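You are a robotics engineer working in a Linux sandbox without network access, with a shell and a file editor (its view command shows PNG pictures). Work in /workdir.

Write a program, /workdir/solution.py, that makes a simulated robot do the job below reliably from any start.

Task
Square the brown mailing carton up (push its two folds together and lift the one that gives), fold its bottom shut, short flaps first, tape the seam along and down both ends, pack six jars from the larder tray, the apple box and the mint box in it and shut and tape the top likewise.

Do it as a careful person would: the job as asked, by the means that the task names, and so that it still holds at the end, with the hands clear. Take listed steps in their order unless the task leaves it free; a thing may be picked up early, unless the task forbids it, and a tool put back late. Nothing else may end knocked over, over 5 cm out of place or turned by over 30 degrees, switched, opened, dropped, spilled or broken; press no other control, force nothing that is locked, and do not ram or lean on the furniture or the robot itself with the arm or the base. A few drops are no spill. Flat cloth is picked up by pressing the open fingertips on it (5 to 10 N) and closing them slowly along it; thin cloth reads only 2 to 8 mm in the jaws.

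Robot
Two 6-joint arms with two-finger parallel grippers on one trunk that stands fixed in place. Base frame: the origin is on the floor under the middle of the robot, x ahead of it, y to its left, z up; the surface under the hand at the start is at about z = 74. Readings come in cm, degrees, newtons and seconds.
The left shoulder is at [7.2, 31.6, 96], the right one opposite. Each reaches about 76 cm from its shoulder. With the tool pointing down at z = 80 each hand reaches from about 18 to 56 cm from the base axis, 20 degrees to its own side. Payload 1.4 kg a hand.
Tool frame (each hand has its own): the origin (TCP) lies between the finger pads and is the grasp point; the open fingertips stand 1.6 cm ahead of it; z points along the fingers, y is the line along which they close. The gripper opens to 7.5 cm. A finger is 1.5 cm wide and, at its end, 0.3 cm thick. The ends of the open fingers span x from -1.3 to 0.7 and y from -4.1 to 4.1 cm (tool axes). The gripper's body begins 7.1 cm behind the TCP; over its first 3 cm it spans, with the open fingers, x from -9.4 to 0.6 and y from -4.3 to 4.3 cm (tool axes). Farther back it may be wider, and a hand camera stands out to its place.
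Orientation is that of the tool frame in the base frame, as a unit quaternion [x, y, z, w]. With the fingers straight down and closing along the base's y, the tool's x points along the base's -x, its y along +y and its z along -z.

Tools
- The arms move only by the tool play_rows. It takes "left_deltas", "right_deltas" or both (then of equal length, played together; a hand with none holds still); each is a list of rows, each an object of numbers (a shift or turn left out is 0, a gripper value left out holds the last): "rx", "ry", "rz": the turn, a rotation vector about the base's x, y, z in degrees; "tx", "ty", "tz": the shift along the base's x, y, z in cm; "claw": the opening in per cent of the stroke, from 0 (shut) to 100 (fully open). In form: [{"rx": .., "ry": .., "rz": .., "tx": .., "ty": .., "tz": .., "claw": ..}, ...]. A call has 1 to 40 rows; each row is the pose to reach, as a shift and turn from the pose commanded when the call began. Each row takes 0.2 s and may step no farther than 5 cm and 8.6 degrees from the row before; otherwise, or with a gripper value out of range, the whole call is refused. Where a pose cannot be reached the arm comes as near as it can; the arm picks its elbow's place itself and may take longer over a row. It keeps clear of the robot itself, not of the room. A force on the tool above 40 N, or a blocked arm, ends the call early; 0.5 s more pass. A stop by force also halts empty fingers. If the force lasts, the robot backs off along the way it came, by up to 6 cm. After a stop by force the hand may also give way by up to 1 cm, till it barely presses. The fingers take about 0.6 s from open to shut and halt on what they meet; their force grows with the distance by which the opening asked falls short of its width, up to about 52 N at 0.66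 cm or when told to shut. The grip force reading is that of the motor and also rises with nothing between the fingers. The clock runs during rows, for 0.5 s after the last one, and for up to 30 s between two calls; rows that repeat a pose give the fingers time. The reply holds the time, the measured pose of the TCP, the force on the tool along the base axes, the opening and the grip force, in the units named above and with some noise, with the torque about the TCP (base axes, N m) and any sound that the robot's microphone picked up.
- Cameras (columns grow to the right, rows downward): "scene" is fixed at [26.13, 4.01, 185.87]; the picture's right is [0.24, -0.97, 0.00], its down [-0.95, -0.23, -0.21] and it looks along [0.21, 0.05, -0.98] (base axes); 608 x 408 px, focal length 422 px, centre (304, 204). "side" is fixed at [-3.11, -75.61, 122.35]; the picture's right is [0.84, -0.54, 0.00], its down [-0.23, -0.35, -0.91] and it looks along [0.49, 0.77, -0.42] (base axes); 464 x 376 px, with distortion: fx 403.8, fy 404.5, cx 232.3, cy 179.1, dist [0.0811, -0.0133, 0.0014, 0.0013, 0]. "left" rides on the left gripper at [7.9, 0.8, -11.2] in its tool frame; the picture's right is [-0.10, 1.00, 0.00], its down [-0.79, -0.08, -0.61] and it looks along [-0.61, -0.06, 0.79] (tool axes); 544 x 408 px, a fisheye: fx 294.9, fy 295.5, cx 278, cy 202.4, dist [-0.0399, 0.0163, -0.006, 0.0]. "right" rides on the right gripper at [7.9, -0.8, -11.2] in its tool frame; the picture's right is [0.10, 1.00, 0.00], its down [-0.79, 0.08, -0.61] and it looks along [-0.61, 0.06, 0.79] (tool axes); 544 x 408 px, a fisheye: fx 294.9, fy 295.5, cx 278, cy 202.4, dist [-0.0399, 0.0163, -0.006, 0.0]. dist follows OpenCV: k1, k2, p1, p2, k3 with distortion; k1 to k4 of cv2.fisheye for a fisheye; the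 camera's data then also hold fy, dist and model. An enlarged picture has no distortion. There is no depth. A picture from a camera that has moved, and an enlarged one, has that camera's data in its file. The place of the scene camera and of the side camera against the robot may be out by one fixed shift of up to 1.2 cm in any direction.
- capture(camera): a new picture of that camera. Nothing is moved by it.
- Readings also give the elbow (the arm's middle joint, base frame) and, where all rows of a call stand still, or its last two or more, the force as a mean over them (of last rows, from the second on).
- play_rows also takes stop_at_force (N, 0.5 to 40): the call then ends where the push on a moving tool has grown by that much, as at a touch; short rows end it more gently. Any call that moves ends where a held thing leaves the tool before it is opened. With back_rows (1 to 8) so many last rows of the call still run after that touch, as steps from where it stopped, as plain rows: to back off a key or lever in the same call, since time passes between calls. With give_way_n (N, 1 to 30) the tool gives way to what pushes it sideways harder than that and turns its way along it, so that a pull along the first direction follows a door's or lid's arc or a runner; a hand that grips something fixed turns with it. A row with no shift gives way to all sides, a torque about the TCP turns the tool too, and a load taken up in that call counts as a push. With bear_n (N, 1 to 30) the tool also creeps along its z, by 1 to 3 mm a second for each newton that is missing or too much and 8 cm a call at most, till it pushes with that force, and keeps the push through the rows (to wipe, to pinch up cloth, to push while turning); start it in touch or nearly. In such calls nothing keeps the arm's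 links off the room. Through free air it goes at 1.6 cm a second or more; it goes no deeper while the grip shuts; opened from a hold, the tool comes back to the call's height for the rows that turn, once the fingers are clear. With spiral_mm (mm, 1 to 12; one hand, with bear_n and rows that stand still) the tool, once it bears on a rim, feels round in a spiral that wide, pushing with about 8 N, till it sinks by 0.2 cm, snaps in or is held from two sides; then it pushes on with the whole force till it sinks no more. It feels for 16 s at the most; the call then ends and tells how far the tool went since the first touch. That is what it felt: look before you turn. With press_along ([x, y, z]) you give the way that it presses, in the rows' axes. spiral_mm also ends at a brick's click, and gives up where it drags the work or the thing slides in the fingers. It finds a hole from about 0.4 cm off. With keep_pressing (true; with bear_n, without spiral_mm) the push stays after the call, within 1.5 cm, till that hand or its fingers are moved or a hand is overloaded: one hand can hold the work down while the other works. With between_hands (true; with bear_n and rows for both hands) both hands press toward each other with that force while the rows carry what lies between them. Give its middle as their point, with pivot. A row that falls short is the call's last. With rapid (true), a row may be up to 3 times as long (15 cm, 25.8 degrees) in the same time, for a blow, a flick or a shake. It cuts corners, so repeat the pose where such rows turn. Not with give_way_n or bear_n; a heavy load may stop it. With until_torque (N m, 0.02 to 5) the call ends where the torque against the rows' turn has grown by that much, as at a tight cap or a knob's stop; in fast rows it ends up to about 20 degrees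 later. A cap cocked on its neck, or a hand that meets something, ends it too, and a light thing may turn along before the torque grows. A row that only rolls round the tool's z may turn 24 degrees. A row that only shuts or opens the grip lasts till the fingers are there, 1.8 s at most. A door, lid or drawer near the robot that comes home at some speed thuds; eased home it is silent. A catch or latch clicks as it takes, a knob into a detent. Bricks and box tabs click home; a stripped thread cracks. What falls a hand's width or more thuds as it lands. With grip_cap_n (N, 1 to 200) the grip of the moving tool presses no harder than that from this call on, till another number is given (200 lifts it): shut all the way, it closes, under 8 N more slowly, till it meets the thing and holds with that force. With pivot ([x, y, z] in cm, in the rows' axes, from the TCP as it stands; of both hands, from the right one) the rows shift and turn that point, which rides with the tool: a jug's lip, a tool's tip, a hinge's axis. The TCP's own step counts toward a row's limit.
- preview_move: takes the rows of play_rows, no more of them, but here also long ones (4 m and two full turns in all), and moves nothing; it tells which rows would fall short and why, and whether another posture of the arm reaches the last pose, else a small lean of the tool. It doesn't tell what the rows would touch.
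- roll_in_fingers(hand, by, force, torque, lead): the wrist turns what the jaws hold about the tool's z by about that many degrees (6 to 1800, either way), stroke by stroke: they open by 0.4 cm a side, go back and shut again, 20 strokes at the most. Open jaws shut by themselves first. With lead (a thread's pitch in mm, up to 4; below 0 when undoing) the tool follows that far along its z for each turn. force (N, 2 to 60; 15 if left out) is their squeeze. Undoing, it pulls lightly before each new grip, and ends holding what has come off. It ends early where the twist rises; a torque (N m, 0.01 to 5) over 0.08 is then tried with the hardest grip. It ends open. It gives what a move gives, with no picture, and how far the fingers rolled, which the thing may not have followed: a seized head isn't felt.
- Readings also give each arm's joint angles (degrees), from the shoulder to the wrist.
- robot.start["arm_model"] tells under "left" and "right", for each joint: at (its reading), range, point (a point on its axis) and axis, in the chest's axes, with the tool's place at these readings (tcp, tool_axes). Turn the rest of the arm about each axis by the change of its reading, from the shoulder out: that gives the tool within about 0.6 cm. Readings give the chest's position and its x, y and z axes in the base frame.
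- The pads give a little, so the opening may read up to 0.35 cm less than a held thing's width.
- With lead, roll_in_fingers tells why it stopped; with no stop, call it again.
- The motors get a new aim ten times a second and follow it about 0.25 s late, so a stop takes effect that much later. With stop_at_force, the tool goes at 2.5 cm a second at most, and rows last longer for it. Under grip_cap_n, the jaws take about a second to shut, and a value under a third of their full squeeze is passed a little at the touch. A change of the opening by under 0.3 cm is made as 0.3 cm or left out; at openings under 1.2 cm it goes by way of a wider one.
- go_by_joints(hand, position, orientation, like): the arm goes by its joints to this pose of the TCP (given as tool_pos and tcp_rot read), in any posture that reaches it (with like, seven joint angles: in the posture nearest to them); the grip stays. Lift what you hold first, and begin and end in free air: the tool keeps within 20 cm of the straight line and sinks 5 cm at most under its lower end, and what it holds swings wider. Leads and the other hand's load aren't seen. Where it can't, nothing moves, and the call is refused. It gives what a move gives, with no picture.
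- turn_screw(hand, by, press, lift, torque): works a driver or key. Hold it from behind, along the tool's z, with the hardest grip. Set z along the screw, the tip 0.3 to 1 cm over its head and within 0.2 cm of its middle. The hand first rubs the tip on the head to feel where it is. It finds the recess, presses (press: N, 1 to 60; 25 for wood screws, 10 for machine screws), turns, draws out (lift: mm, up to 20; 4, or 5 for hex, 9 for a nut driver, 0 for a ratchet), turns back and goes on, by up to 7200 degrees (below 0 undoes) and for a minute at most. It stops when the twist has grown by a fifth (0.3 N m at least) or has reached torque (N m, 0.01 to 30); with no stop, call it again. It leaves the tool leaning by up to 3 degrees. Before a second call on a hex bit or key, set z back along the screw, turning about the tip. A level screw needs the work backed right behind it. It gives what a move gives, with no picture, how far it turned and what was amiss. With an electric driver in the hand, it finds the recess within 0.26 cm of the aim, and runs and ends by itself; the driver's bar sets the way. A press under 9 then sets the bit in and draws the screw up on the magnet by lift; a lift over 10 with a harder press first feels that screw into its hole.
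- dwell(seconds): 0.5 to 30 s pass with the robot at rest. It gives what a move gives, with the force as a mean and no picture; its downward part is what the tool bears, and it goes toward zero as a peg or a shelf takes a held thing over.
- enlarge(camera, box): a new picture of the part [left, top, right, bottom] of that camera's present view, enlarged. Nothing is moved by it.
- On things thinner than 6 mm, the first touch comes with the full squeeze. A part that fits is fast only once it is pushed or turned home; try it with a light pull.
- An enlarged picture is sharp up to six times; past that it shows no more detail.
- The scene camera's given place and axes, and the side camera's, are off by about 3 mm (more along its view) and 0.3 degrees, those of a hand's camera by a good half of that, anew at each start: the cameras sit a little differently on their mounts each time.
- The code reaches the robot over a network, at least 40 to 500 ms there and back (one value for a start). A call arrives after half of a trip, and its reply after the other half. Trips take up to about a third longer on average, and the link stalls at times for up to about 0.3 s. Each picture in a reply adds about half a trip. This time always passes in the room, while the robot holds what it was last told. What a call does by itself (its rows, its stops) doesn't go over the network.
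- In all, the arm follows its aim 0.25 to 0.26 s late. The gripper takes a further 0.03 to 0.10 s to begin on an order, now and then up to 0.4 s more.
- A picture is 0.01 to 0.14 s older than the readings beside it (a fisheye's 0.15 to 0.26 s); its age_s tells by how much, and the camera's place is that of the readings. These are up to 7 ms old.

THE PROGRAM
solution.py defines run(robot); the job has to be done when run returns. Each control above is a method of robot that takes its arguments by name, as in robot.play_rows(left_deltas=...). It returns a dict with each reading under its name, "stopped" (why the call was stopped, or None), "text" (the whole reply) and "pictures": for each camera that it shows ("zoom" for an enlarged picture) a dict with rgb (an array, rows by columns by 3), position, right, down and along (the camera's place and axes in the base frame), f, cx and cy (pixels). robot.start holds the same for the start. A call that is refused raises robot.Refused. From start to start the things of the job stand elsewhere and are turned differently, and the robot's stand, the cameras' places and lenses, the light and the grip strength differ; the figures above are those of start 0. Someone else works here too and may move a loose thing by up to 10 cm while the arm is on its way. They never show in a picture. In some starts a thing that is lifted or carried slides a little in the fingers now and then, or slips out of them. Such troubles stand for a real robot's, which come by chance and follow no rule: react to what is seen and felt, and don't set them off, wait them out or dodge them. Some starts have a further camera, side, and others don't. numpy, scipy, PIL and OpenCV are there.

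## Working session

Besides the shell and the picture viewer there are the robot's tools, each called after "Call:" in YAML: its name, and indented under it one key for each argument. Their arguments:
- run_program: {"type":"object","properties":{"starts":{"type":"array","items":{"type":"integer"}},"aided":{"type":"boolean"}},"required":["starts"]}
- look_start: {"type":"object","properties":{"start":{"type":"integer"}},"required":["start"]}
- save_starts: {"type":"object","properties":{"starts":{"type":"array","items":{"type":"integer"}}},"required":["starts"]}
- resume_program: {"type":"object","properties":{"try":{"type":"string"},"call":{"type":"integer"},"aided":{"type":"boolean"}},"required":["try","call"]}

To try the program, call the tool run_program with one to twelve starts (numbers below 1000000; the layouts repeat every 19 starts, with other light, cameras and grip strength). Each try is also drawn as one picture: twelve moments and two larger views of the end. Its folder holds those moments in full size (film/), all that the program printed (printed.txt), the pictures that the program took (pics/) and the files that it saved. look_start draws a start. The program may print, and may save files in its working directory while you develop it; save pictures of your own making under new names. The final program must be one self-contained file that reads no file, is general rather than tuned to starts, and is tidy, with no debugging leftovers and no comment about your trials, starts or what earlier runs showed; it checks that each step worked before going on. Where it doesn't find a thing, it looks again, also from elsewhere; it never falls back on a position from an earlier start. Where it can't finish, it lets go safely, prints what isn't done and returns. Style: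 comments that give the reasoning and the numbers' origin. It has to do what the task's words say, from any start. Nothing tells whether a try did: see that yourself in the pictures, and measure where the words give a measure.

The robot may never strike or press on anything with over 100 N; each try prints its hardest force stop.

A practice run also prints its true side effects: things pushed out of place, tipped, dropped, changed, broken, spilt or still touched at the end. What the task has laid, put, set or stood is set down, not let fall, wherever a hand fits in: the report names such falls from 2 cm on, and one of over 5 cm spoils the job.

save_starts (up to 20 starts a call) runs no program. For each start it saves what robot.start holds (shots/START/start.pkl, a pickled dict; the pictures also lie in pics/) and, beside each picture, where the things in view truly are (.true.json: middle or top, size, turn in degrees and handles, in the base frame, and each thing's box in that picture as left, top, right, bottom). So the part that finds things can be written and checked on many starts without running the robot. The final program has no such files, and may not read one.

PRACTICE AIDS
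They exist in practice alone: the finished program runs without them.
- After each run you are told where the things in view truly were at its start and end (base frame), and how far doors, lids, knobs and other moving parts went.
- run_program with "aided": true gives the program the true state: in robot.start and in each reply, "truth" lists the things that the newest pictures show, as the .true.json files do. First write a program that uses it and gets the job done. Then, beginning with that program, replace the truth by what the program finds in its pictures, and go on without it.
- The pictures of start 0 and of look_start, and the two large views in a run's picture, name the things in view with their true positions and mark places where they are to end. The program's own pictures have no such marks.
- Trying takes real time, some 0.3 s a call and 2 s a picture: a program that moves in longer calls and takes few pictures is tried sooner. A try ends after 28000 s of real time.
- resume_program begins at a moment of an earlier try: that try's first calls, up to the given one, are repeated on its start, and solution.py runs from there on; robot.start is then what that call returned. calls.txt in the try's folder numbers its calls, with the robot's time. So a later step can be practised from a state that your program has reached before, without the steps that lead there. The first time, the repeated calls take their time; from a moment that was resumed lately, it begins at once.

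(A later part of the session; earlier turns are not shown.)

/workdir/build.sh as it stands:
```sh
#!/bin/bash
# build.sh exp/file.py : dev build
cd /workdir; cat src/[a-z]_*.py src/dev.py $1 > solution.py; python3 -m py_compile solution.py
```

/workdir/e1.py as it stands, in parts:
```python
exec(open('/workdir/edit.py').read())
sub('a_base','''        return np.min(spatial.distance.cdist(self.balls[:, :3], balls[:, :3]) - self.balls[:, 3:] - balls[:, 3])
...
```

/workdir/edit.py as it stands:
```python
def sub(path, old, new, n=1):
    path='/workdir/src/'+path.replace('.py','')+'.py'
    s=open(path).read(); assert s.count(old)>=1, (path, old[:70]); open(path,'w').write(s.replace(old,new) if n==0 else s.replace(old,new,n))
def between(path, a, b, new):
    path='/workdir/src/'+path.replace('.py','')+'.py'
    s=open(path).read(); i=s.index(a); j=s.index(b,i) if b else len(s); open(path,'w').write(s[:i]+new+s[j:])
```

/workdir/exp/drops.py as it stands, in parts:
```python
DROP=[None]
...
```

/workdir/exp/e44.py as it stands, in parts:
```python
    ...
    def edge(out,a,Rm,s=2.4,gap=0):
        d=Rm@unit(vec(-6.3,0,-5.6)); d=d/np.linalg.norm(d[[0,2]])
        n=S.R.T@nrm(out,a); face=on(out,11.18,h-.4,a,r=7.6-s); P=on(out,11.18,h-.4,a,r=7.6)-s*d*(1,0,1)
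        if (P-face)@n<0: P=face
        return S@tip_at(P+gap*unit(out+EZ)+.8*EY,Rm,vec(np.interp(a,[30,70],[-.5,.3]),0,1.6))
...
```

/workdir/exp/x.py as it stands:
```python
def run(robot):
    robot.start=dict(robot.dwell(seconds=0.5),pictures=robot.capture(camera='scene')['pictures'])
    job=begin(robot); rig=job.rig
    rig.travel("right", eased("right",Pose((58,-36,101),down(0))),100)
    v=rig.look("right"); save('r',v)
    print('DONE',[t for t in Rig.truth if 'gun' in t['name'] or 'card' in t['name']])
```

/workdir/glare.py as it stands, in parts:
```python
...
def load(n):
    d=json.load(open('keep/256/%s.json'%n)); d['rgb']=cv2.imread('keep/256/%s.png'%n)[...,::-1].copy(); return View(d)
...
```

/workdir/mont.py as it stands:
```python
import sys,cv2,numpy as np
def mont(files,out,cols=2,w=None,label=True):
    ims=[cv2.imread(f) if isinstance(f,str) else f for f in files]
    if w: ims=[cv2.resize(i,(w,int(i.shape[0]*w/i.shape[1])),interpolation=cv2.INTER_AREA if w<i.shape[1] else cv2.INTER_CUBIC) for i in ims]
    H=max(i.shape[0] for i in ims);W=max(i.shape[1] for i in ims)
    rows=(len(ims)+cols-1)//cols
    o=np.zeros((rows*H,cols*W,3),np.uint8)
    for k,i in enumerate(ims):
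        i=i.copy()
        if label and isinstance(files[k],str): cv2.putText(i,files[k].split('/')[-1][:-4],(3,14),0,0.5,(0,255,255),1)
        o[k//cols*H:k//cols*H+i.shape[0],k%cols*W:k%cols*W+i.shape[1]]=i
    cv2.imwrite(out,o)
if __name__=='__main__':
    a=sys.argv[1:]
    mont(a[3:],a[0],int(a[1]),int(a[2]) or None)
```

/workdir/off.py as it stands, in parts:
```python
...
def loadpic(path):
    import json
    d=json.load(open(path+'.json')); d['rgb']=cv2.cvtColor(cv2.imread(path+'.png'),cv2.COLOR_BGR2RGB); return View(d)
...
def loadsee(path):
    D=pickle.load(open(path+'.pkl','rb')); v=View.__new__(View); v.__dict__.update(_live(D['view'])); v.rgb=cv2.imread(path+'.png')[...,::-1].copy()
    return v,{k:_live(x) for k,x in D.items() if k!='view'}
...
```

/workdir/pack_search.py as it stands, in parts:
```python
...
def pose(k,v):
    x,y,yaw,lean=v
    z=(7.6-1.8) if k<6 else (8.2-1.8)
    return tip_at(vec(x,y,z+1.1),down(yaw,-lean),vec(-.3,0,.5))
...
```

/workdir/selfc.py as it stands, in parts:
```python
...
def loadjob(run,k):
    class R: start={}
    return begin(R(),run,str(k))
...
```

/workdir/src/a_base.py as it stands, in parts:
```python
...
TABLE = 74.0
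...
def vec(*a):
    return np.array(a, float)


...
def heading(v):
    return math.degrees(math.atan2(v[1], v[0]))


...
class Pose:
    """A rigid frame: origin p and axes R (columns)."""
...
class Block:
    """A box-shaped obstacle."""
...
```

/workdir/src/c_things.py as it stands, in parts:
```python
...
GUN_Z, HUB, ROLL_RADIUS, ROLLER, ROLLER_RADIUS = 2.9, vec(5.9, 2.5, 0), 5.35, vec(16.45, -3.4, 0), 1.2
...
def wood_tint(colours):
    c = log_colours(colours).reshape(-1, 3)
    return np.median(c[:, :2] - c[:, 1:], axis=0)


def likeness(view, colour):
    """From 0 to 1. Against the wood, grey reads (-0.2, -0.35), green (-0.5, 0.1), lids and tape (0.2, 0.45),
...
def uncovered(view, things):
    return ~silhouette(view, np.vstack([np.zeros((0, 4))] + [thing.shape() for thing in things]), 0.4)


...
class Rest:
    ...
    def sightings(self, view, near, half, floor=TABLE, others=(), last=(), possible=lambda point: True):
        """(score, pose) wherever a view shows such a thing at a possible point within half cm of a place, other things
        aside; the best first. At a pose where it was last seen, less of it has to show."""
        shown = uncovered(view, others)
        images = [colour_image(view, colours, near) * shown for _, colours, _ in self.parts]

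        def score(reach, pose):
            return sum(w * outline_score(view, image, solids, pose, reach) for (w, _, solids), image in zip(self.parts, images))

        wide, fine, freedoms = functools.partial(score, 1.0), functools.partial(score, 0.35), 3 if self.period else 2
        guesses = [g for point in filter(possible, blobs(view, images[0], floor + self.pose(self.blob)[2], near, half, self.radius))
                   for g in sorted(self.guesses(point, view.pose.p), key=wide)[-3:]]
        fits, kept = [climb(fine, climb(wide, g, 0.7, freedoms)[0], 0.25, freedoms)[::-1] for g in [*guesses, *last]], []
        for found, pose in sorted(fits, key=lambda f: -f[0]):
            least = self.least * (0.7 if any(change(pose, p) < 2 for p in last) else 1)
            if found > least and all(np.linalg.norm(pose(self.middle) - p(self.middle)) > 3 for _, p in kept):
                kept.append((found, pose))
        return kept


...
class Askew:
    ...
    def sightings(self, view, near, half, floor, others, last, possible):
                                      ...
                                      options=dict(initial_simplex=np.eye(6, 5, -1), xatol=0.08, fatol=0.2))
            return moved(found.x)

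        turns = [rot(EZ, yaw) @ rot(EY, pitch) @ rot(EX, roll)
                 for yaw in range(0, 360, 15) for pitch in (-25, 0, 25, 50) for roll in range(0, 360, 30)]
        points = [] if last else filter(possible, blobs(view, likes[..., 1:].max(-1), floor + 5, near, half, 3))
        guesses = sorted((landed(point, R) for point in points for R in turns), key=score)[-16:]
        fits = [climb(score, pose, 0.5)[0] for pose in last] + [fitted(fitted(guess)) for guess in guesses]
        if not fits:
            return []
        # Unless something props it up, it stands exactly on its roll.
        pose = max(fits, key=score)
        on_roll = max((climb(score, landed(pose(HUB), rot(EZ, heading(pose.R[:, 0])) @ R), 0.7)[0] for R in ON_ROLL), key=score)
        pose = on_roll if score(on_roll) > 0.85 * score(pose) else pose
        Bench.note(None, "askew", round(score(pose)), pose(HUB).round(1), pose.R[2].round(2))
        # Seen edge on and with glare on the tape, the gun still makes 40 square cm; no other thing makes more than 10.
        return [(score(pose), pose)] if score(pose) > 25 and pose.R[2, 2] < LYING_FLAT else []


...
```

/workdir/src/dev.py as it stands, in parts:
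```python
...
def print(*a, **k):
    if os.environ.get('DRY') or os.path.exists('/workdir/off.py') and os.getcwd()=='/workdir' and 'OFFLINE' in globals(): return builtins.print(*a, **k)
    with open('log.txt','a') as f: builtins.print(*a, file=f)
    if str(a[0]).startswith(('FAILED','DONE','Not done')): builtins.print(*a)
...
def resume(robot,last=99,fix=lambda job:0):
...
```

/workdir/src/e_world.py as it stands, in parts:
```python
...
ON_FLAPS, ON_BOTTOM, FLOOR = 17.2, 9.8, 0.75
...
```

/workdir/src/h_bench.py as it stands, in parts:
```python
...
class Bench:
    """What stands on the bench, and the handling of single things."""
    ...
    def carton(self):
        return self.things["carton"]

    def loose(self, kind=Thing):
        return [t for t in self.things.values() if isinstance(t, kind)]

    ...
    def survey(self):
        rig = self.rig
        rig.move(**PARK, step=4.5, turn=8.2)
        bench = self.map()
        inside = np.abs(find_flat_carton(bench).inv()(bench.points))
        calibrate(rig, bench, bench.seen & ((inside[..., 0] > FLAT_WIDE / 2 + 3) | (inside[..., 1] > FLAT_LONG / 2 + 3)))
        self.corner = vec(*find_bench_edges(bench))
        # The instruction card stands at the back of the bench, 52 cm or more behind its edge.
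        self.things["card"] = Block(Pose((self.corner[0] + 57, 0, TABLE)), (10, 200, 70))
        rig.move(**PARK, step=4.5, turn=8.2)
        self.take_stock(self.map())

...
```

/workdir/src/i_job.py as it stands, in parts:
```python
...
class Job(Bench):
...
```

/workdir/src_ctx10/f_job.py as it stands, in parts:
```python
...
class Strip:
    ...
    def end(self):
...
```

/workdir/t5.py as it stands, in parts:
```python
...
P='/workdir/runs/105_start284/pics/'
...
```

View /workdir/v.png

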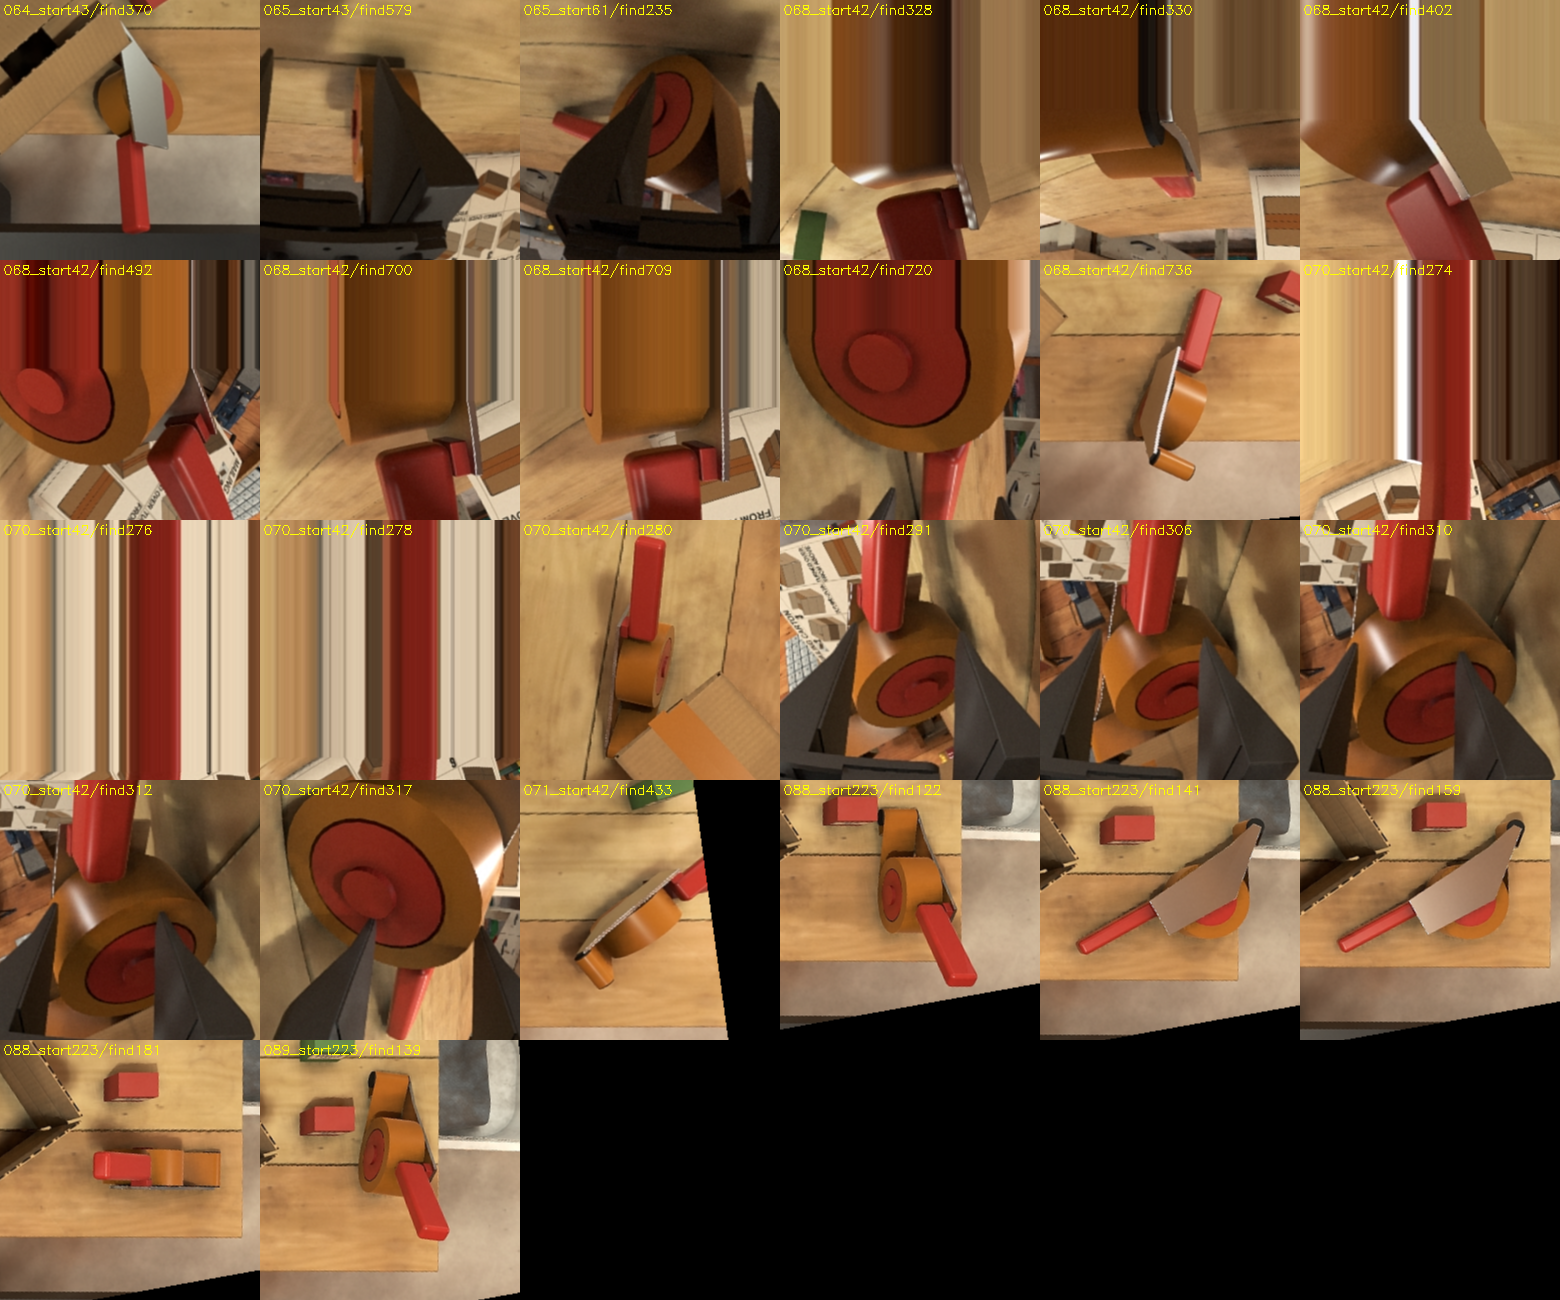

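```bash
cd /workdir && cat > t8.py <<'EOF'
exec(open('/workdir/selfc.py').read().split("if __name__")[0])
from multiprocessing import Pool
def one(f):
    Bench.note=lambda *a:0
    if f in('284','284r'):
        G={}; exec(open('t5.py').read().split("gun.fallen=True")[0].split('import time')[1],globals()); j=job; v=b; t=dict(centre=[66.4,-41,78.9],yaw=120,tilt=90); off=0; half=62; near=vec(*j.corner+(25,56),TABLE)
        if f=='284r':
            v=loadpic(glob.glob('runs/107_start284/pics/*right.png')[-1][:-4]); v.wood=wood_tint(v.rgb[75:110,200:360].reshape(-1,3)); near=vec(62,-36,TABLE); half=28
    else:
        v,D=loadsee(f); j=loadjob('090_start239',5); j.things.clear(); j.things.update(D['things']); j.corner=D['corner']; t=D['true']; off=D['off']; half=max(D['half'],28); near=D['near']
        for x in j.loose(): x.__dict__.setdefault('fallen',False)
    gun=j.things['tape gun']; gun.fallen=True
    p=_search(j,gun,v,near,half,True)
    if p is None: return f,v.model,None
    return f,v.model,(p(vec(2.33,1.62,0))-(t['centre']+off if t else 0)).round(1) if isinstance(off,np.ndarray) else (p(vec(2.33,1.62,0))-t['centre']).round(1),round(heading(p.R[:,0])),t and t['yaw'],round(math.degrees(math.acos(np.clip(p.R[2,2],-1,1)))),t and t['tilt']
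if __name__=='__main__':
    L=['284','284r','runs/086_start229/find311']+[f for f in pickle.load(open('/tmp/askew.pkl','rb')) if f[-3:] in '370 579 235 736 280 291 306 317 433 122 141 159 181 139']
    with Pool(2) as P:
        for r in P.imap(one,L): print(*r,flush=True)
EOF
python3 t8.py > /tmp/before.txt 2>&1; cat > /tmp/e4.py <<'EOF'
exec(open('/workdir/edit.py').read())
sub('c_things','''        shown = uncovered(view, others)
        likes = np.dstack([likeness(view, colour) for colour in self.COLOURS]) * shown[..., None]
''','''        shown = uncovered(view, others) & view.rgb.any(-1)
        likes = np.dstack([likeness(view, colour) for colour in self.COLOURS]) * shown[..., None]
        likes[..., 0] *= view.rgb.max(-1) > 80      # the fingers and the stand are grey too, but darker
''')
sub('c_things','''        if not fits:
            return []
        # Unless''','''        fits = [pose for pose in fits if possible(pose(HUB))]       # and so is the floor
        if not fits:
            return []
        # Unless''')
sub('c_things','''       # and so is the floor''','''       # the grey floor could pass for its plate''')
sub('h_bench','''        # The instruction card stands at the back of the bench, 52 cm or more behind its edge.
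        self.things["card"] = Block(Pose((self.corner[0] + 57, 0, TABLE)), (10, 200, 70))''','''        # The instruction card stands 52 cm or more behind the bench's edge, between 40 and 96 cm from its right end.
        self.things["card"] = Block(Pose((*self.corner + (62, 68), TABLE)), (20, 56, 70))''')
EOF
python3 /tmp/e4.py;  python3 t8.py > /tmp/after.txt 2>&1; paste -d'\n' /tmp/before.txt /tmp/after.txt
```

```text
284 None [ 8.8 -7.6  1.6] -158 120 139 90
284 None [-0.5 -0.7  0. ] 121 120 90 90
284r fisheye [-1.1 -0.6  0. ] 118 120 90 90
284r fisheye [-1.1 -0.3  0. ] 117 120 90 90
runs/086_start229/find311 None [ 57.2 -39.6  76.6] 140 None 177 None
runs/086_start229/find311 None [ 57.2 -39.8  76.6] 140 None 177 None
runs/064_start43/find370 None [-0.2 -0.6 -0.4] -4 -5.0 151 149
runs/064_start43/find370 None [-0.2 -0.5 -0.3] -5 -5.0 150 149
runs/065_start43/find579 fisheye None
runs/065_start43/find579 fisheye None
runs/065_start61/find235 fisheye None
runs/065_start61/find235 fisheye None
runs/068_start42/find736 None [-0.2 -0.6  0. ] 155 155.0 90 90
runs/068_start42/find736 None [-0.2 -0.6  0. ] 155 155.0 90 90
runs/070_start42/find280 None [ 0.1 -0.4 -0.1] 84 85.0 90 90
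runs/070_start42/find280 None [ 0.1 -0.4 -0.1] 84 85.0 90 90
runs/070_start42/find291 fisheye None
runs/070_start42/find291 fisheye None
runs/070_start42/find306 fisheye None
runs/070_start42/find306 fisheye None
runs/070_start42/find317 fisheye None
runs/070_start42/find317 fisheye None
runs/071_start42/find433 None [  6.7 -10.2   1.4] -177 129.0 123 90
runs/071_start42/find433 None [-0.1 -0.2 -0.2] 130 129.0 90 90
runs/088_start223/find122 None [ 0.4 -1.1 -0.1] -1 0.0 90 90
runs/088_start223/find122 None [ 0.4 -1.1 -0.1] -1 0.0 90 90
runs/088_start223/find141 None [ 0.4 -1.5 -0.2] -61 -60.0 178 176
runs/088_start223/find141 None [ 0.4 -1.4 -0.2] -62 -60.0 179 176
runs/088_start223/find159 None [ 0.5 -1.5 -0.2] -62 -61.0 178 176
runs/088_start223/find159 None [ 0.4 -1.5 -0.2] -62 -61.0 178 176
runs/088_start223/find181 None [ 0.6 -1.2 -0.1] -88 -91.0 90 90
runs/088_start223/find181 None [ 0.6 -1.2 -0.1] -88 -91.0 90 90
runs/089_start223/find139 None [ 0.4 -1.2 -0.1] -7 -7.0 90 90
runs/089_start223/find139 None [ 0.4 -1.1 -0.1] -8 -7.0 90 90
```

```bash
cd /workdir; grep -h -B3 -A1 "slipped out of the right" runs/*/log.txt | grep -v "^--" | cut -c1-170 | tail -90; ls exp
```

```text
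[161] 303s search tape gun  fisheye moved [-0.3 -0.4] up [0. 0. 1.] | true [ 36.5 -49.4  76.9] yaw 39 tilt 0 err [-0.  -0.3  0. ]
  [166] play_rows STOPPED: stopped in row 25 (right hand): the held thing left the tool; the commanded pose is now th
  [166] | heard: thud
[166] 316s MISHAP a thing slipped out of the right hand
[173] 328s C S at (44.0 -2.8 135) moved [ 2.2 -3.   0. ] 4 s 35/0.20 A [90, 90, 55, 55] sk 0 | err [-0.1 -0.2] -0 A [88, 88, None, 52] sk -2 bad 0.0
[263] 506s fits tape gun [(0.8, [37.7, -48.7, 76.9]), (0.6, [40.6, -46.4, 76.9])]
[263] 506s search tape gun  fisheye moved [-0.4 -0.4] up [0. 0. 1.] | true [ 36.3 -49.3  76.9] yaw 40 tilt 0 err [ 0.  -0.3  0. ]
  [267] play_rows STOPPED: stopped in row 4 (right hand): the held thing left the tool; the commanded pose is now the
MISHAP a thing slipped out of the right hand
[267] 513s MISHAP recover
[460] 1001s roller (-6, 8) [-0.14 -0.2  -0.34]
  [461] play_rows STOPPED: stopped in row 21 (right hand): the held thing left the tool; the commanded pose is now th
  [461] | heard: thud
[461] 1006s MISHAP a thing slipped out of the right hand
[468] 1016s C UT at (37.1 -3.7 124) moved [ 0. -0.  0.] 0 s 31/0.23 A [90, 90, 90, 90] sk 0 
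[154] 312s C S at (42.2 -7.3 134) moved [-0.2  0.7  0. ] -0 s 28/0.31 A [90, 90, 90, 90] sk 0 
[155] 312s hub [ 0.   -0.04  0.19] 0.47
  [156] play_rows STOPPED: stopped in row 7 (right hand): the held thing left the tool; the commanded pose is now the
[156] 316s MISHAP a thing slipped out of the right hand
[163] 328s C S at (36.4 3.9 138) moved [12.1 -3.5  0. ] 4 s 5/0.04 A [90, 90, 90, 90] sk 0 
[450] 945s fits tape gun [(0.81, [33.9, -39.9, 76.9])]
[450] 945s search tape gun  fisheye moved [ 0.  -0.2] up [0. 0. 1.] 
  [455] play_rows STOPPED: stopped in row 17 (right hand): the held thing left the tool; the commanded pose is now th
[455] 956s MISHAP a thing slipped out of the right hand
[462] 969s C U at (41.9 11.1 116) moved [  5.7 -10.5   0. ] -26 s 27/0.21 A [90, 90, 55, 55] sk 0 
[147] 315s fits tape gun [(0.8, [29.3, -35.9, 76.9])]
[147] 315s search tape gun  fisheye moved [-0.1  0. ] up [0. 0. 1.] 
  [151] play_rows STOPPED: stopped in row 4 (right hand): the held thing left the tool; the commanded pose is now the
[151] 322s MISHAP a thing slipped out of the right hand
[158] 335s C S at (50.1 5.3 122) moved [  4.5 -13.6   0. ] -8 s -9/-0.05 A [90, 90, 55, 55] sk -2 
[160] 310s hub [ 0.    0.   -0.11] 0.46
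  [161] play_rows STOPPED: stopped in row 7 (right hand): the held thing left the tool; the commanded pose is now the
  [161] | heard: thud
[161] 314s MISHAP a thing slipped out of the right hand
[168] 326s C S at (42.8 2.1 159) moved [ 6.9 -7.1  0. ] 25 s -5/-0.03 A [90, 90, 55, 55] sk 0 
[155] 312s hub [0.04 0.   0.19] 0.47
  [156] play_rows STOPPED: stopped in row 7 (right hand): the held thing left the tool; the commanded pose is now the
  [156] | heard: thud
[156] 316s MISHAP a thing slipped out of the right hand
[163] 330s C S at (41.5 -6.9 134) moved [0.7 0.2 0. ] -0 s 44/0.29 A [90, 90, 55, 55] sk 0 
[399] 770s shift mint box 12 True 1.96 ('right', array([ 44. , -39. ,  77.6]), array([0., 0., 1.]))
[401] 776s fits mint box [(0.9, [57.5, -39.6, 77.6])]
[401] 776s search mint box  fisheye moved [-0.1  0.2] up [0. 0. 1.] 
[405] 783s MISHAP a thing slipped out of the right hand
[410] 790s C U at (40.1 -1.5 134) moved [-0.  0.  0.] -0 s 24/0.15 A [0, 0, 0, 0] sk 0 
[159] 310s C S at (42.5 -7.9 134) moved [-0.1  0.7  0. ] 0 s 29/0.20 A [90, 90, 90, 90] sk 0 
[160] 310s hub [ 0.16 -0.08 -0.1 ] 0.45
  [161] play_rows STOPPED: stopped in row 7 (right hand): the held thing left the tool; the commanded pose is now the
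[161] 314s MISHAP a thing slipped out of the right hand
[168] 328s C S at (42.4 -7.8 134) moved [0.1 0.  0. ] -0 s 34/0.19 A [90, 90, 55, 55] sk 0 
[233] 395s right gun [ 65.65 -34.9   79.34] [ 0.35 -0.94  0.  ] True
[233] 395s shift tape gun 1 True 1.26 ('right', array([ 39.7, -35.8,  78.3]), array([ 0.1, -0.4,  0.9]))
  [240] play_rows STOPPED: stopped in row 22 (right hand): the held thing left the tool; the commanded pose is now th
[240] 421s MISHAP a thing slipped out of the right hand
[247] 432s C S at (42.4 -7.8 134) moved [ 0. -0.  0.] -0 s 36/0.19 A [90, 90, 55, 55] sk 0 
[276] 463s search tape gun  fisheye moved [ 0.2 -0.1] up [0. 0. 1.] 
  [281] play_rows STOPPED: stopped in row 31 (right hand): the held thing left the tool; the commanded pose is now th
  [281] | heard: thud
[281] 479s MISHAP a thing slipped out of the right hand
[288] 492s C S at (42.4 -7.7 134) moved [ 0. -0.  0.] -0 s 35/0.19 A [90, 90, 55, 55] sk 0 
[385] 897s fits mint box [(0.91, [51.8, -47.9, 77.6])]
[385] 897s search mint box  fisheye moved [ 0.2 -0.2] up [0. 0. 1.] 
  [389] play_rows STOPPED: stopped in row 4 (right hand): the held thing left the tool; the commanded pose is now the
[389] 907s MISHAP a thing slipped out of the right hand
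[396] 920s C U at (40.5 -2.1 135) moved [-0. -0.  0.] -0 s 23/0.15 A [0, 0, 0, 0] sk 0 
[363] 688s fits mint box [(0.91, [57.9, -42.7, 77.6])]
[363] 688s search mint box  fisheye moved [1.  0.2] up [0. 0. 1.] 
  [367] play_rows STOPPED: stopped in row 4 (right hand): the held thing left the tool; the commanded pose is now the
[367] 697s MISHAP a thing slipped out of the right hand
[374] 707s C U at (40.4 -2.8 130) moved [-0.  0.  0.] -0 s 29/0.16 A [0, 0, 0, 0] sk 0 
[386] 722s fits mint box [(0.89, [57.7, -42.8, 77.6])]
[386] 722s search mint box  fisheye moved [1.  0.1] up [0. 0. 1.] 
  [390] play_rows STOPPED: stopped in row 4 (right hand): the held thing left the tool; the commanded pose is now the
[390] 732s MISHAP a thing slipped out of the right hand
[397] 742s C U at (40.4 -2.8 130) moved [-0. -0.  0.] -0 s 28/0.16 A [0, 0, 0, 0] sk 0 
[528] 1224s fits tape gun [(0.73, [38.1, -45.9, 76.9])]
[528] 1224s search tape gun  fisheye moved [-0.   0.4] up [0. 0. 1.] 
  [532] play_rows STOPPED: stopped in row 4 (right hand): the held thing left the tool; the commanded pose is now the
[532] 1233s MISHAP a thing slipped out of the right hand
[539] 1244s C UT at (40.6 -2.4 130) moved [-0. -0.  0.] 0 s 22/0.18 A [90, 90, 90, 90] sk 0 
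[146] 324s fits tape gun [(0.82, [31.9, -45.7, 76.9])]
[146] 324s search tape gun  fisheye moved [-0.  0.] up [0. 0. 1.] 
  [150] play_rows STOPPED: stopped in row 4 (right hand): the held thing left the tool; the commanded pose is now the
[150] 332s MISHAP a thing slipped out of the right hand
[157] 347s C S at (40.1 -7.8 127) moved [-0.   0.8  0. ] 0 s 32/0.20 A [90, 90, 55, 55] sk -2 
[509] 1059s fits tape gun [(0.82, [30.6, -46.7, 76.9]), (0.58, [33.9, -45.3, 76.9])]
[509] 1059s search tape gun  fisheye moved [-0.1 -0. ] up [0. 0. 1.] 
  [514] play_rows STOPPED: stopped in row 18 (right hand): the held thing left the tool; the commanded pose is now th
[514] 1072s MISHAP a thing slipped out of the right hand
[521] 1086s C U at (38.1 -4.0 129) moved [ 0.6 -0.1  0. ] 1 s 20/0.15 A [90, 90, 55, 55] sk 0 
all.py
drops.py
e1.py
e10.py
e11.py
e12.py
e13.py
e14.py
e15.py
e16.py
e17.py
e18.py
e19.py
e2.py
e20.py
e21.py
e22.py
e23.py
e24.py
e25.py
e26.py
e27.py
e28.py
e29.py
e3.py
e30.py
e30_.py
e31.py
e32.py
e33.py
e34.py
e35.py
e4.py
e41.py
e41_.py
e42.py
e42_.py
e42d_.py
e44.py
e5.py
e50.py
e50_.py
e51.py
e51_.py
e52.py
e52_.py
e53.py
e53_.py
e54.py
e6.py
e7.py
e8.py
e9.py
flaps.py
flaps49.py
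flip.py
mishaps.py
old_e_job.py
probe_begin.py
r.py
tape.py
x.py
```

```bash
cd /workdir; cat exp/drops.py; cat mis.sh log.sh; cmp solution.py final_1520.py && echo same
```

```text
DROP=[None]
_play3=Rig.play
def _dropping(self,tracks,**o):
    if DROP[0] is not None and self.right.jaws and 'right' in tracks:
        n=len(tracks['right'])
        if DROP[0]>=n: DROP[0]-=n
        else:
            k=DROP[0]; DROP[0]=None; self.right.jaws=0
            t=tracks['right'][:k+2]; g=t[k][0]@TAPE_GRIP.inv(); print('DROP at hub',g(HUB).round(0),'x',g.R[:,0].round(1),'z',g.R[:,2].round(1))
            try: _play3(self,{'right':t[:k]+[(p,60,f) for p,c,f in t[k:]]},**o)
            except Failed: pass
            self.right.carry(); self.call('dwell',seconds=1)
            raise Failed('dropped')
    return _play3(self,tracks,**o)
Rig.play=_dropping
def drops(job,n,seed):
    rng=np.random.default_rng(seed); gun=job.things['tape gun']; h=job.carton.height
    for i in range(n):
        job.persist(lambda: job.bring(gun,job.parking))
        back=rng.random()<0.25; k=int(rng.integers(3,34)); print('--- round',i,'back' if back else 'forth',k)
        try:
            DROP[0]=None if back else k
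            job.take('right',gun,[TAPE_GRIP])
            if back:
                job.rig.travel('right',job.carton.pose@gun_at(h,16,6,30)@TAPE_GRIP); DROP[0]=k
                job.rig.move(right=job.carton.pose@gun_at(h,-6,8,0)@TAPE_GRIP)
            else: job.hover(0,right=gun_at(h,*gun_start(h))@TAPE_GRIP)
            job.put('right',job.parking); DROP[0]=None
        except Failed as e:
            print('MISHAP',e); DROP[0]=None; first=[1]
            def step():
                if first: first.pop(); raise Failed('recover')
                job.bring(gun,job.parking)
            job.persist(step,4)
            print('RECOVERED'); tshow()
def with_drops(robot,upto,n,seed):
    steps,persist=Job.steps,Job.persist
    Job.steps=lambda job: steps(job)[:upto+1]+[('drops',functools.partial(drops,job,n,seed))]
    Job.persist=lambda job,step,tries=5: persist(job,step,1 if getattr(step,'func',0) is drops else tries)
    return resume(robot)
#!/bin/bash
for d in runs/$1_*; do echo "== $(basename $d)"; grep "MISHAP\|FAILED\|thud\|blocked\|strip False\|LIMIT.* room -[0-9][0-9]\|passed its\|leant.*[0-9][0-9] N\|Traceback" $d/log.txt | sed 's/play_rows STOPPED: stopped in//; s/  */ /g' | cut -c1-${2:-90} | awk '{k=$0; sub(/^ ?\[[0-9]+\] ([0-9]+s )?/,"",k); if(k!=p)print; p=k}' | head -${3:-12}; done
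#!/bin/bash
# log.sh run [from-regex] [n]
grep -v "^CHECK\|^corner\| fits " runs/$1/log.txt | sed 's/array(//g; s/play_rows STOPPED: stopped in//; s/np.float64//g; s/the force on the tool //; s/ F \[.*//; s/  */ /g; s/\[ /[/g; s/ \]/]/g; s/None/_/g' | cut -c1-${4:-160} | sed -n "/${2:-=====}/,\$p" | head -${3:-150}
same
```

```bash
cd /workdir && for s in 287 278 286 279 282; do echo $s $(ls runs/105_start$s/pics | grep 'scene.png' | tr '\n' ' '); done; cat runs/105_start287/printed.txt; grep -i -c "stop" runs/105_start287/calls.txt; ls runs/105_start287 runs/105_start287/pics | grep -v json | tr '\n' ' '
```

```text
287 000_scene.png 002_scene.png 040_scene.png
278 000_scene.png 002_scene.png 041_scene.png
286 000_scene.png 002_scene.png 040_scene.png 345_scene.png
279 000_scene.png 002_scene.png 040_scene.png
282 000_scene.png 002_scene.png 040_scene.png
Done: the carton is packed and taped.
0
runs/105_start287: calls.txt film film.png pics printed.txt solution.py  runs/105_start287/pics: 000_left.png 000_right.png 000_scene.png 000_side.png 002_scene.png 003_zoom.png 004_zoom.png 005_zoom.png 006_zoom.png 007_zoom.png 008_zoom.png 010_left.png 011_right.png 014_left.png 015_right.png 018_left.png 019_right.png 021_left.png 022_right.png 025_left.png 026_right.png 029_left.png 030_right.png 032_left.png 033_right.png 036_left.png 037_right.png 040_scene.png 041_zoom.png 042_zoom.png 043_zoom.png 044_zoom.png 045_zoom.png 046_zoom.png 050_right.png 068_zoom.png 076_zoom.png 080_zoom.png 100_zoom.png 104_zoom.png 123_zoom.png 135_zoom.png 138_zoom.png 147_zoom.png 150_zoom.png 155_zoom.png 158_zoom.png 163_zoom.png 166_zoom.png 170_zoom.png 178_zoom.png 181_zoom.png 189_zoom.png 193_zoom.png 199_right.png 206_zoom.png 207_right.png 240_zoom.png 243_zoom.png 252_zoom.png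 255_zoom.png 268_zoom.png 270_zoom.png 279_zoom.png 281_left.png 287_zoom.png 296_left.png 298_left.png 304_zoom.png 313_left.png 315_left.png 321_zoom.png 330_left.png 332_left.png 338_zoom.png 347_left.png 349_left.png 354_zoom.png 364_left.png 366_left.png 371_zoom.png 381_left.png 384_right.png 389_zoom.png 399_right.png 401_right.png 414_right.png 419_zoom.png 428_right.png 430_zoom.png 434_zoom.png 439_zoom.png 441_zoom.png 446_zoom.png 448_zoom.png 453_zoom.png 457_zoom.png 460_zoom.png 467_zoom.png 471_zoom.png 477_right.png 483_zoom.png 484_right.png 515_zoom.png 517_right.png 519_right.png 532_zoom.png 
```

```bash
cd /workdir && for s in 285 283 278; do echo $s $(ls runs/105_start$s/pics | grep png | awk -F_ '$1>44' | sed 's/.png//; s/_zoom/z/; s/_left/l/; s/_right/r/' | tr '\n' ' '); done; P=runs/105_start287/pics; python3 mont.py v.png 4 400 $P/100_zoom.png $P/104_zoom.png $P/123_zoom.png $P/135_zoom.png $P/384_right.png $P/399_right.png $P/401_right.png $P/414_right.png  $P/419_zoom.png $P/428_right.png $P/430_zoom.png $P/532_zoom.png; sed -n 55,100p runs/105_start287/calls.txt | awk '{printf "%s:%s%s ", $1,$2,substr($4,1,1)}'
```

```text
285 045z 046z 047z 051r 069z 077z 081z 100z 112z 115z 124z 127z 133z 135z 141z 143z 148z 154z 157z 165z 169z 175r 182z 183r 216z 219z 228z 231z 244z 247z 255z 258l 263z 273l 275l 280z 290l 292l 297z 307l 309l 314z 324l 326l 331z 341l 343l 348z 357l 361r 366z 375r 378r 390r 395z 405r 407z 410z 415z 418z 423z 425z 429z 433z 436z 444z 448z 453r 459z 460r 492z 494r 506z
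283 047r 065z 074z 078z 095z 098z 116z 128z 131z 140z 143z 149z 151z 157z 159z 164z 171z 174z 182z 186z 192r 199z 200r 233z 236z 244z 247z 260z 263z 271z 274l 279z 289l 291l 296z 306l 308l 313z 323l 325l 330z 340l 342l 347z 357l 359l 364z 373l 377r 382z 391r 394r 399z 408r 410z 414z 419z 421z 426z 428z 433z 437z 440z 447z 451z 457r 463z 464r 496z 499r 511z
278 045z 046z 047z 051r 070z 078z 082z 090z 094z 102z 106z 114z 118z 135z 147z 150z 159z 162z 167z 170z 175z 178z 182z 189z 192z 200z 204z 210r 212r 219z 220r 253z 256z 265z 268z 276z 280z 292z 295z 303z 306l 311z 320l 323l 328z 337l 339l 345z 354l 356l 362z 371l 373l 378z 388l 390l 395z 405l 408r 413z 423r 425r 430z 439r 441z 445z 450z 452z 457z 459z 464z 468z 471z 478z 482z 488r 494z 495r 527z 529r 542z
55:79.9p 56:79.9e 57:82.9p 58:83.9p 59:84.9p 60:86.5p 61:87.3p 62:88.3p 63:88.4e 64:92.9p 65:94.3p 66:94.4e 67:97.1p 68:98.5p 69:99.3p 70:100.0p 71:100.8p 72:101.6p 73:102.8p 74:104.2p 75:105.8p 76:107.0p 77:108.2p 78:109.5p 79:111.8p 80:113.0p 81:114.3p 82:117.6p 83:117.7e 84:127.2p 85:129.4p 86:129.5e 87:132.2p 88:133.6p 89:134.3p 90:135.1p 91:135.9p 92:137.3p 93:138.8p 94:140.4p 95:141.8p 96:143.0p 97:144.6p 98:145.9p 99:147.3p 100:149.3p 
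```

View /workdir/v.png

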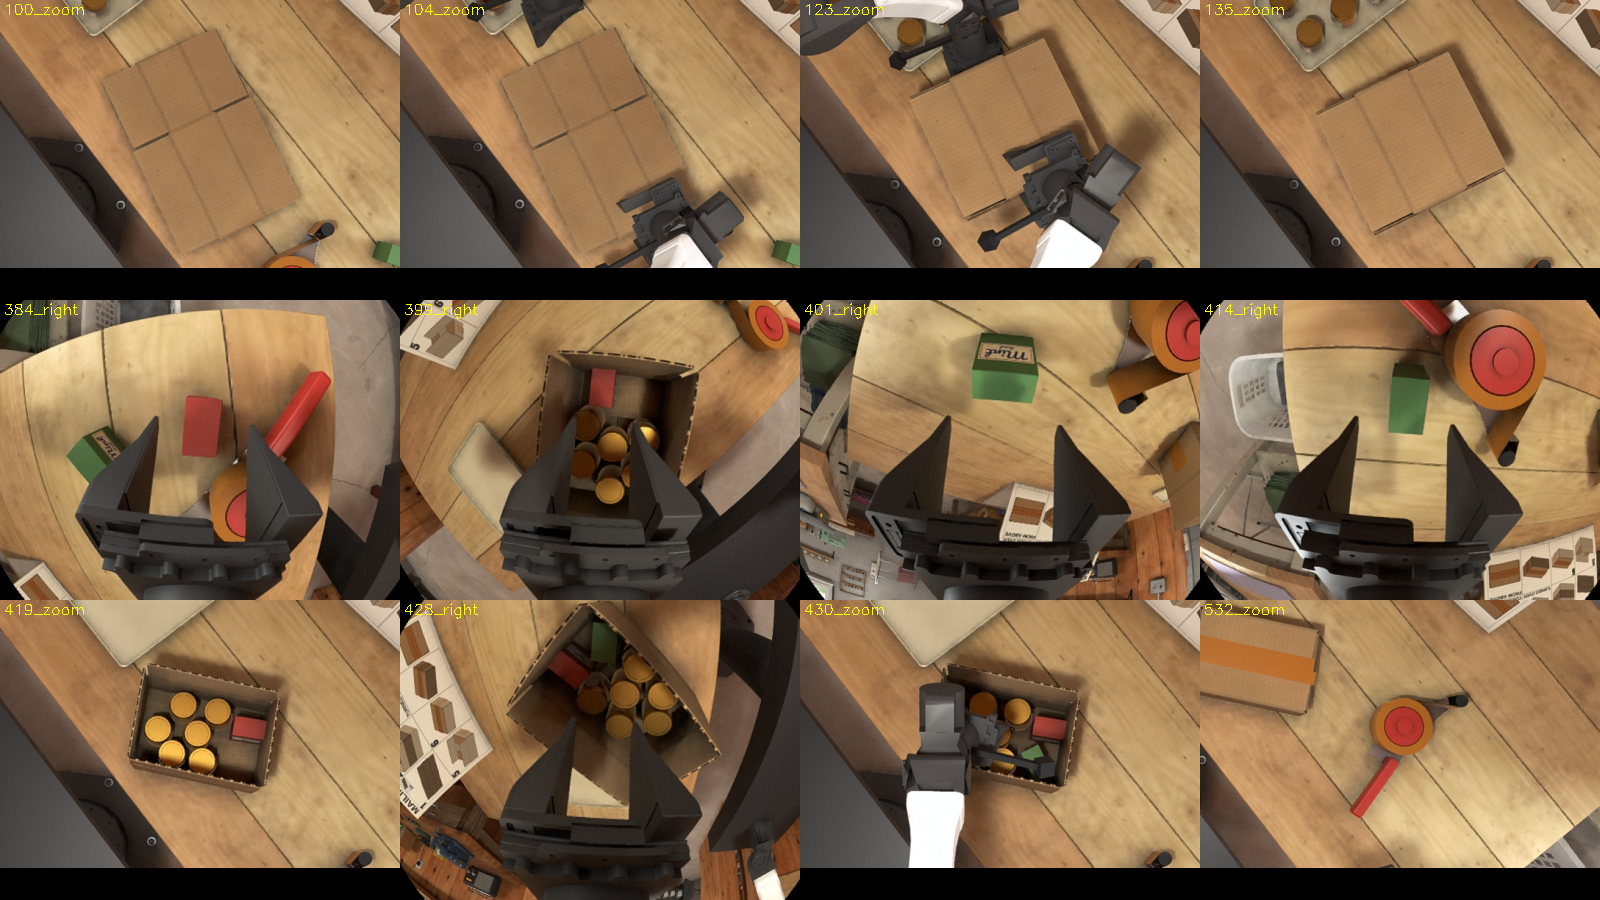

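```bash
cd /workdir && (sed -n '1,/^Rig.play=_dropping/p' exp/drops.py; cat <<'EOF'
PLAN={}
_fg,_ls=Job.fetch_gun,Job.lay_strip
def _fg2(self,gun):
    todo=PLAN[self.carton.height]
    if todo and todo[0]!='begin': DROP[0]=todo.pop(0)
    try: _fg(self,gun)
    finally: DROP[0]=None
def _ls2(self):
    todo=PLAN[self.carton.height]
    if todo and todo[0]=='begin': todo.pop(0); DROP[0]=4
    _ls(self)
Job.fetch_gun,Job.lay_strip=_fg2,_ls2
def run(robot):
    rng=np.random.default_rng(int(robot.start['pictures']['scene']['rgb'].sum())%100000)
    PLAN[ON_FLAPS]=['begin',int(rng.integers(16,32))]; PLAN[ON_BOTTOM]=[['begin',int(rng.integers(16,30))][int(rng.integers(2))]]
    print('PLAN',PLAN); resume(robot,99)
EOF
) > exp/x.py && ./build.sh exp/x.py && python3 -c "print([(n,n%19) for n in range(304,323)])"
```

```text
[(304, 0), (305, 1), (306, 2), (307, 3), (308, 4), (309, 5), (310, 6), (311, 7), (312, 8), (313, 9), (314, 10), (315, 11), (316, 12), (317, 13), (318, 14), (319, 15), (320, 16), (321, 17), (322, 18)]
```

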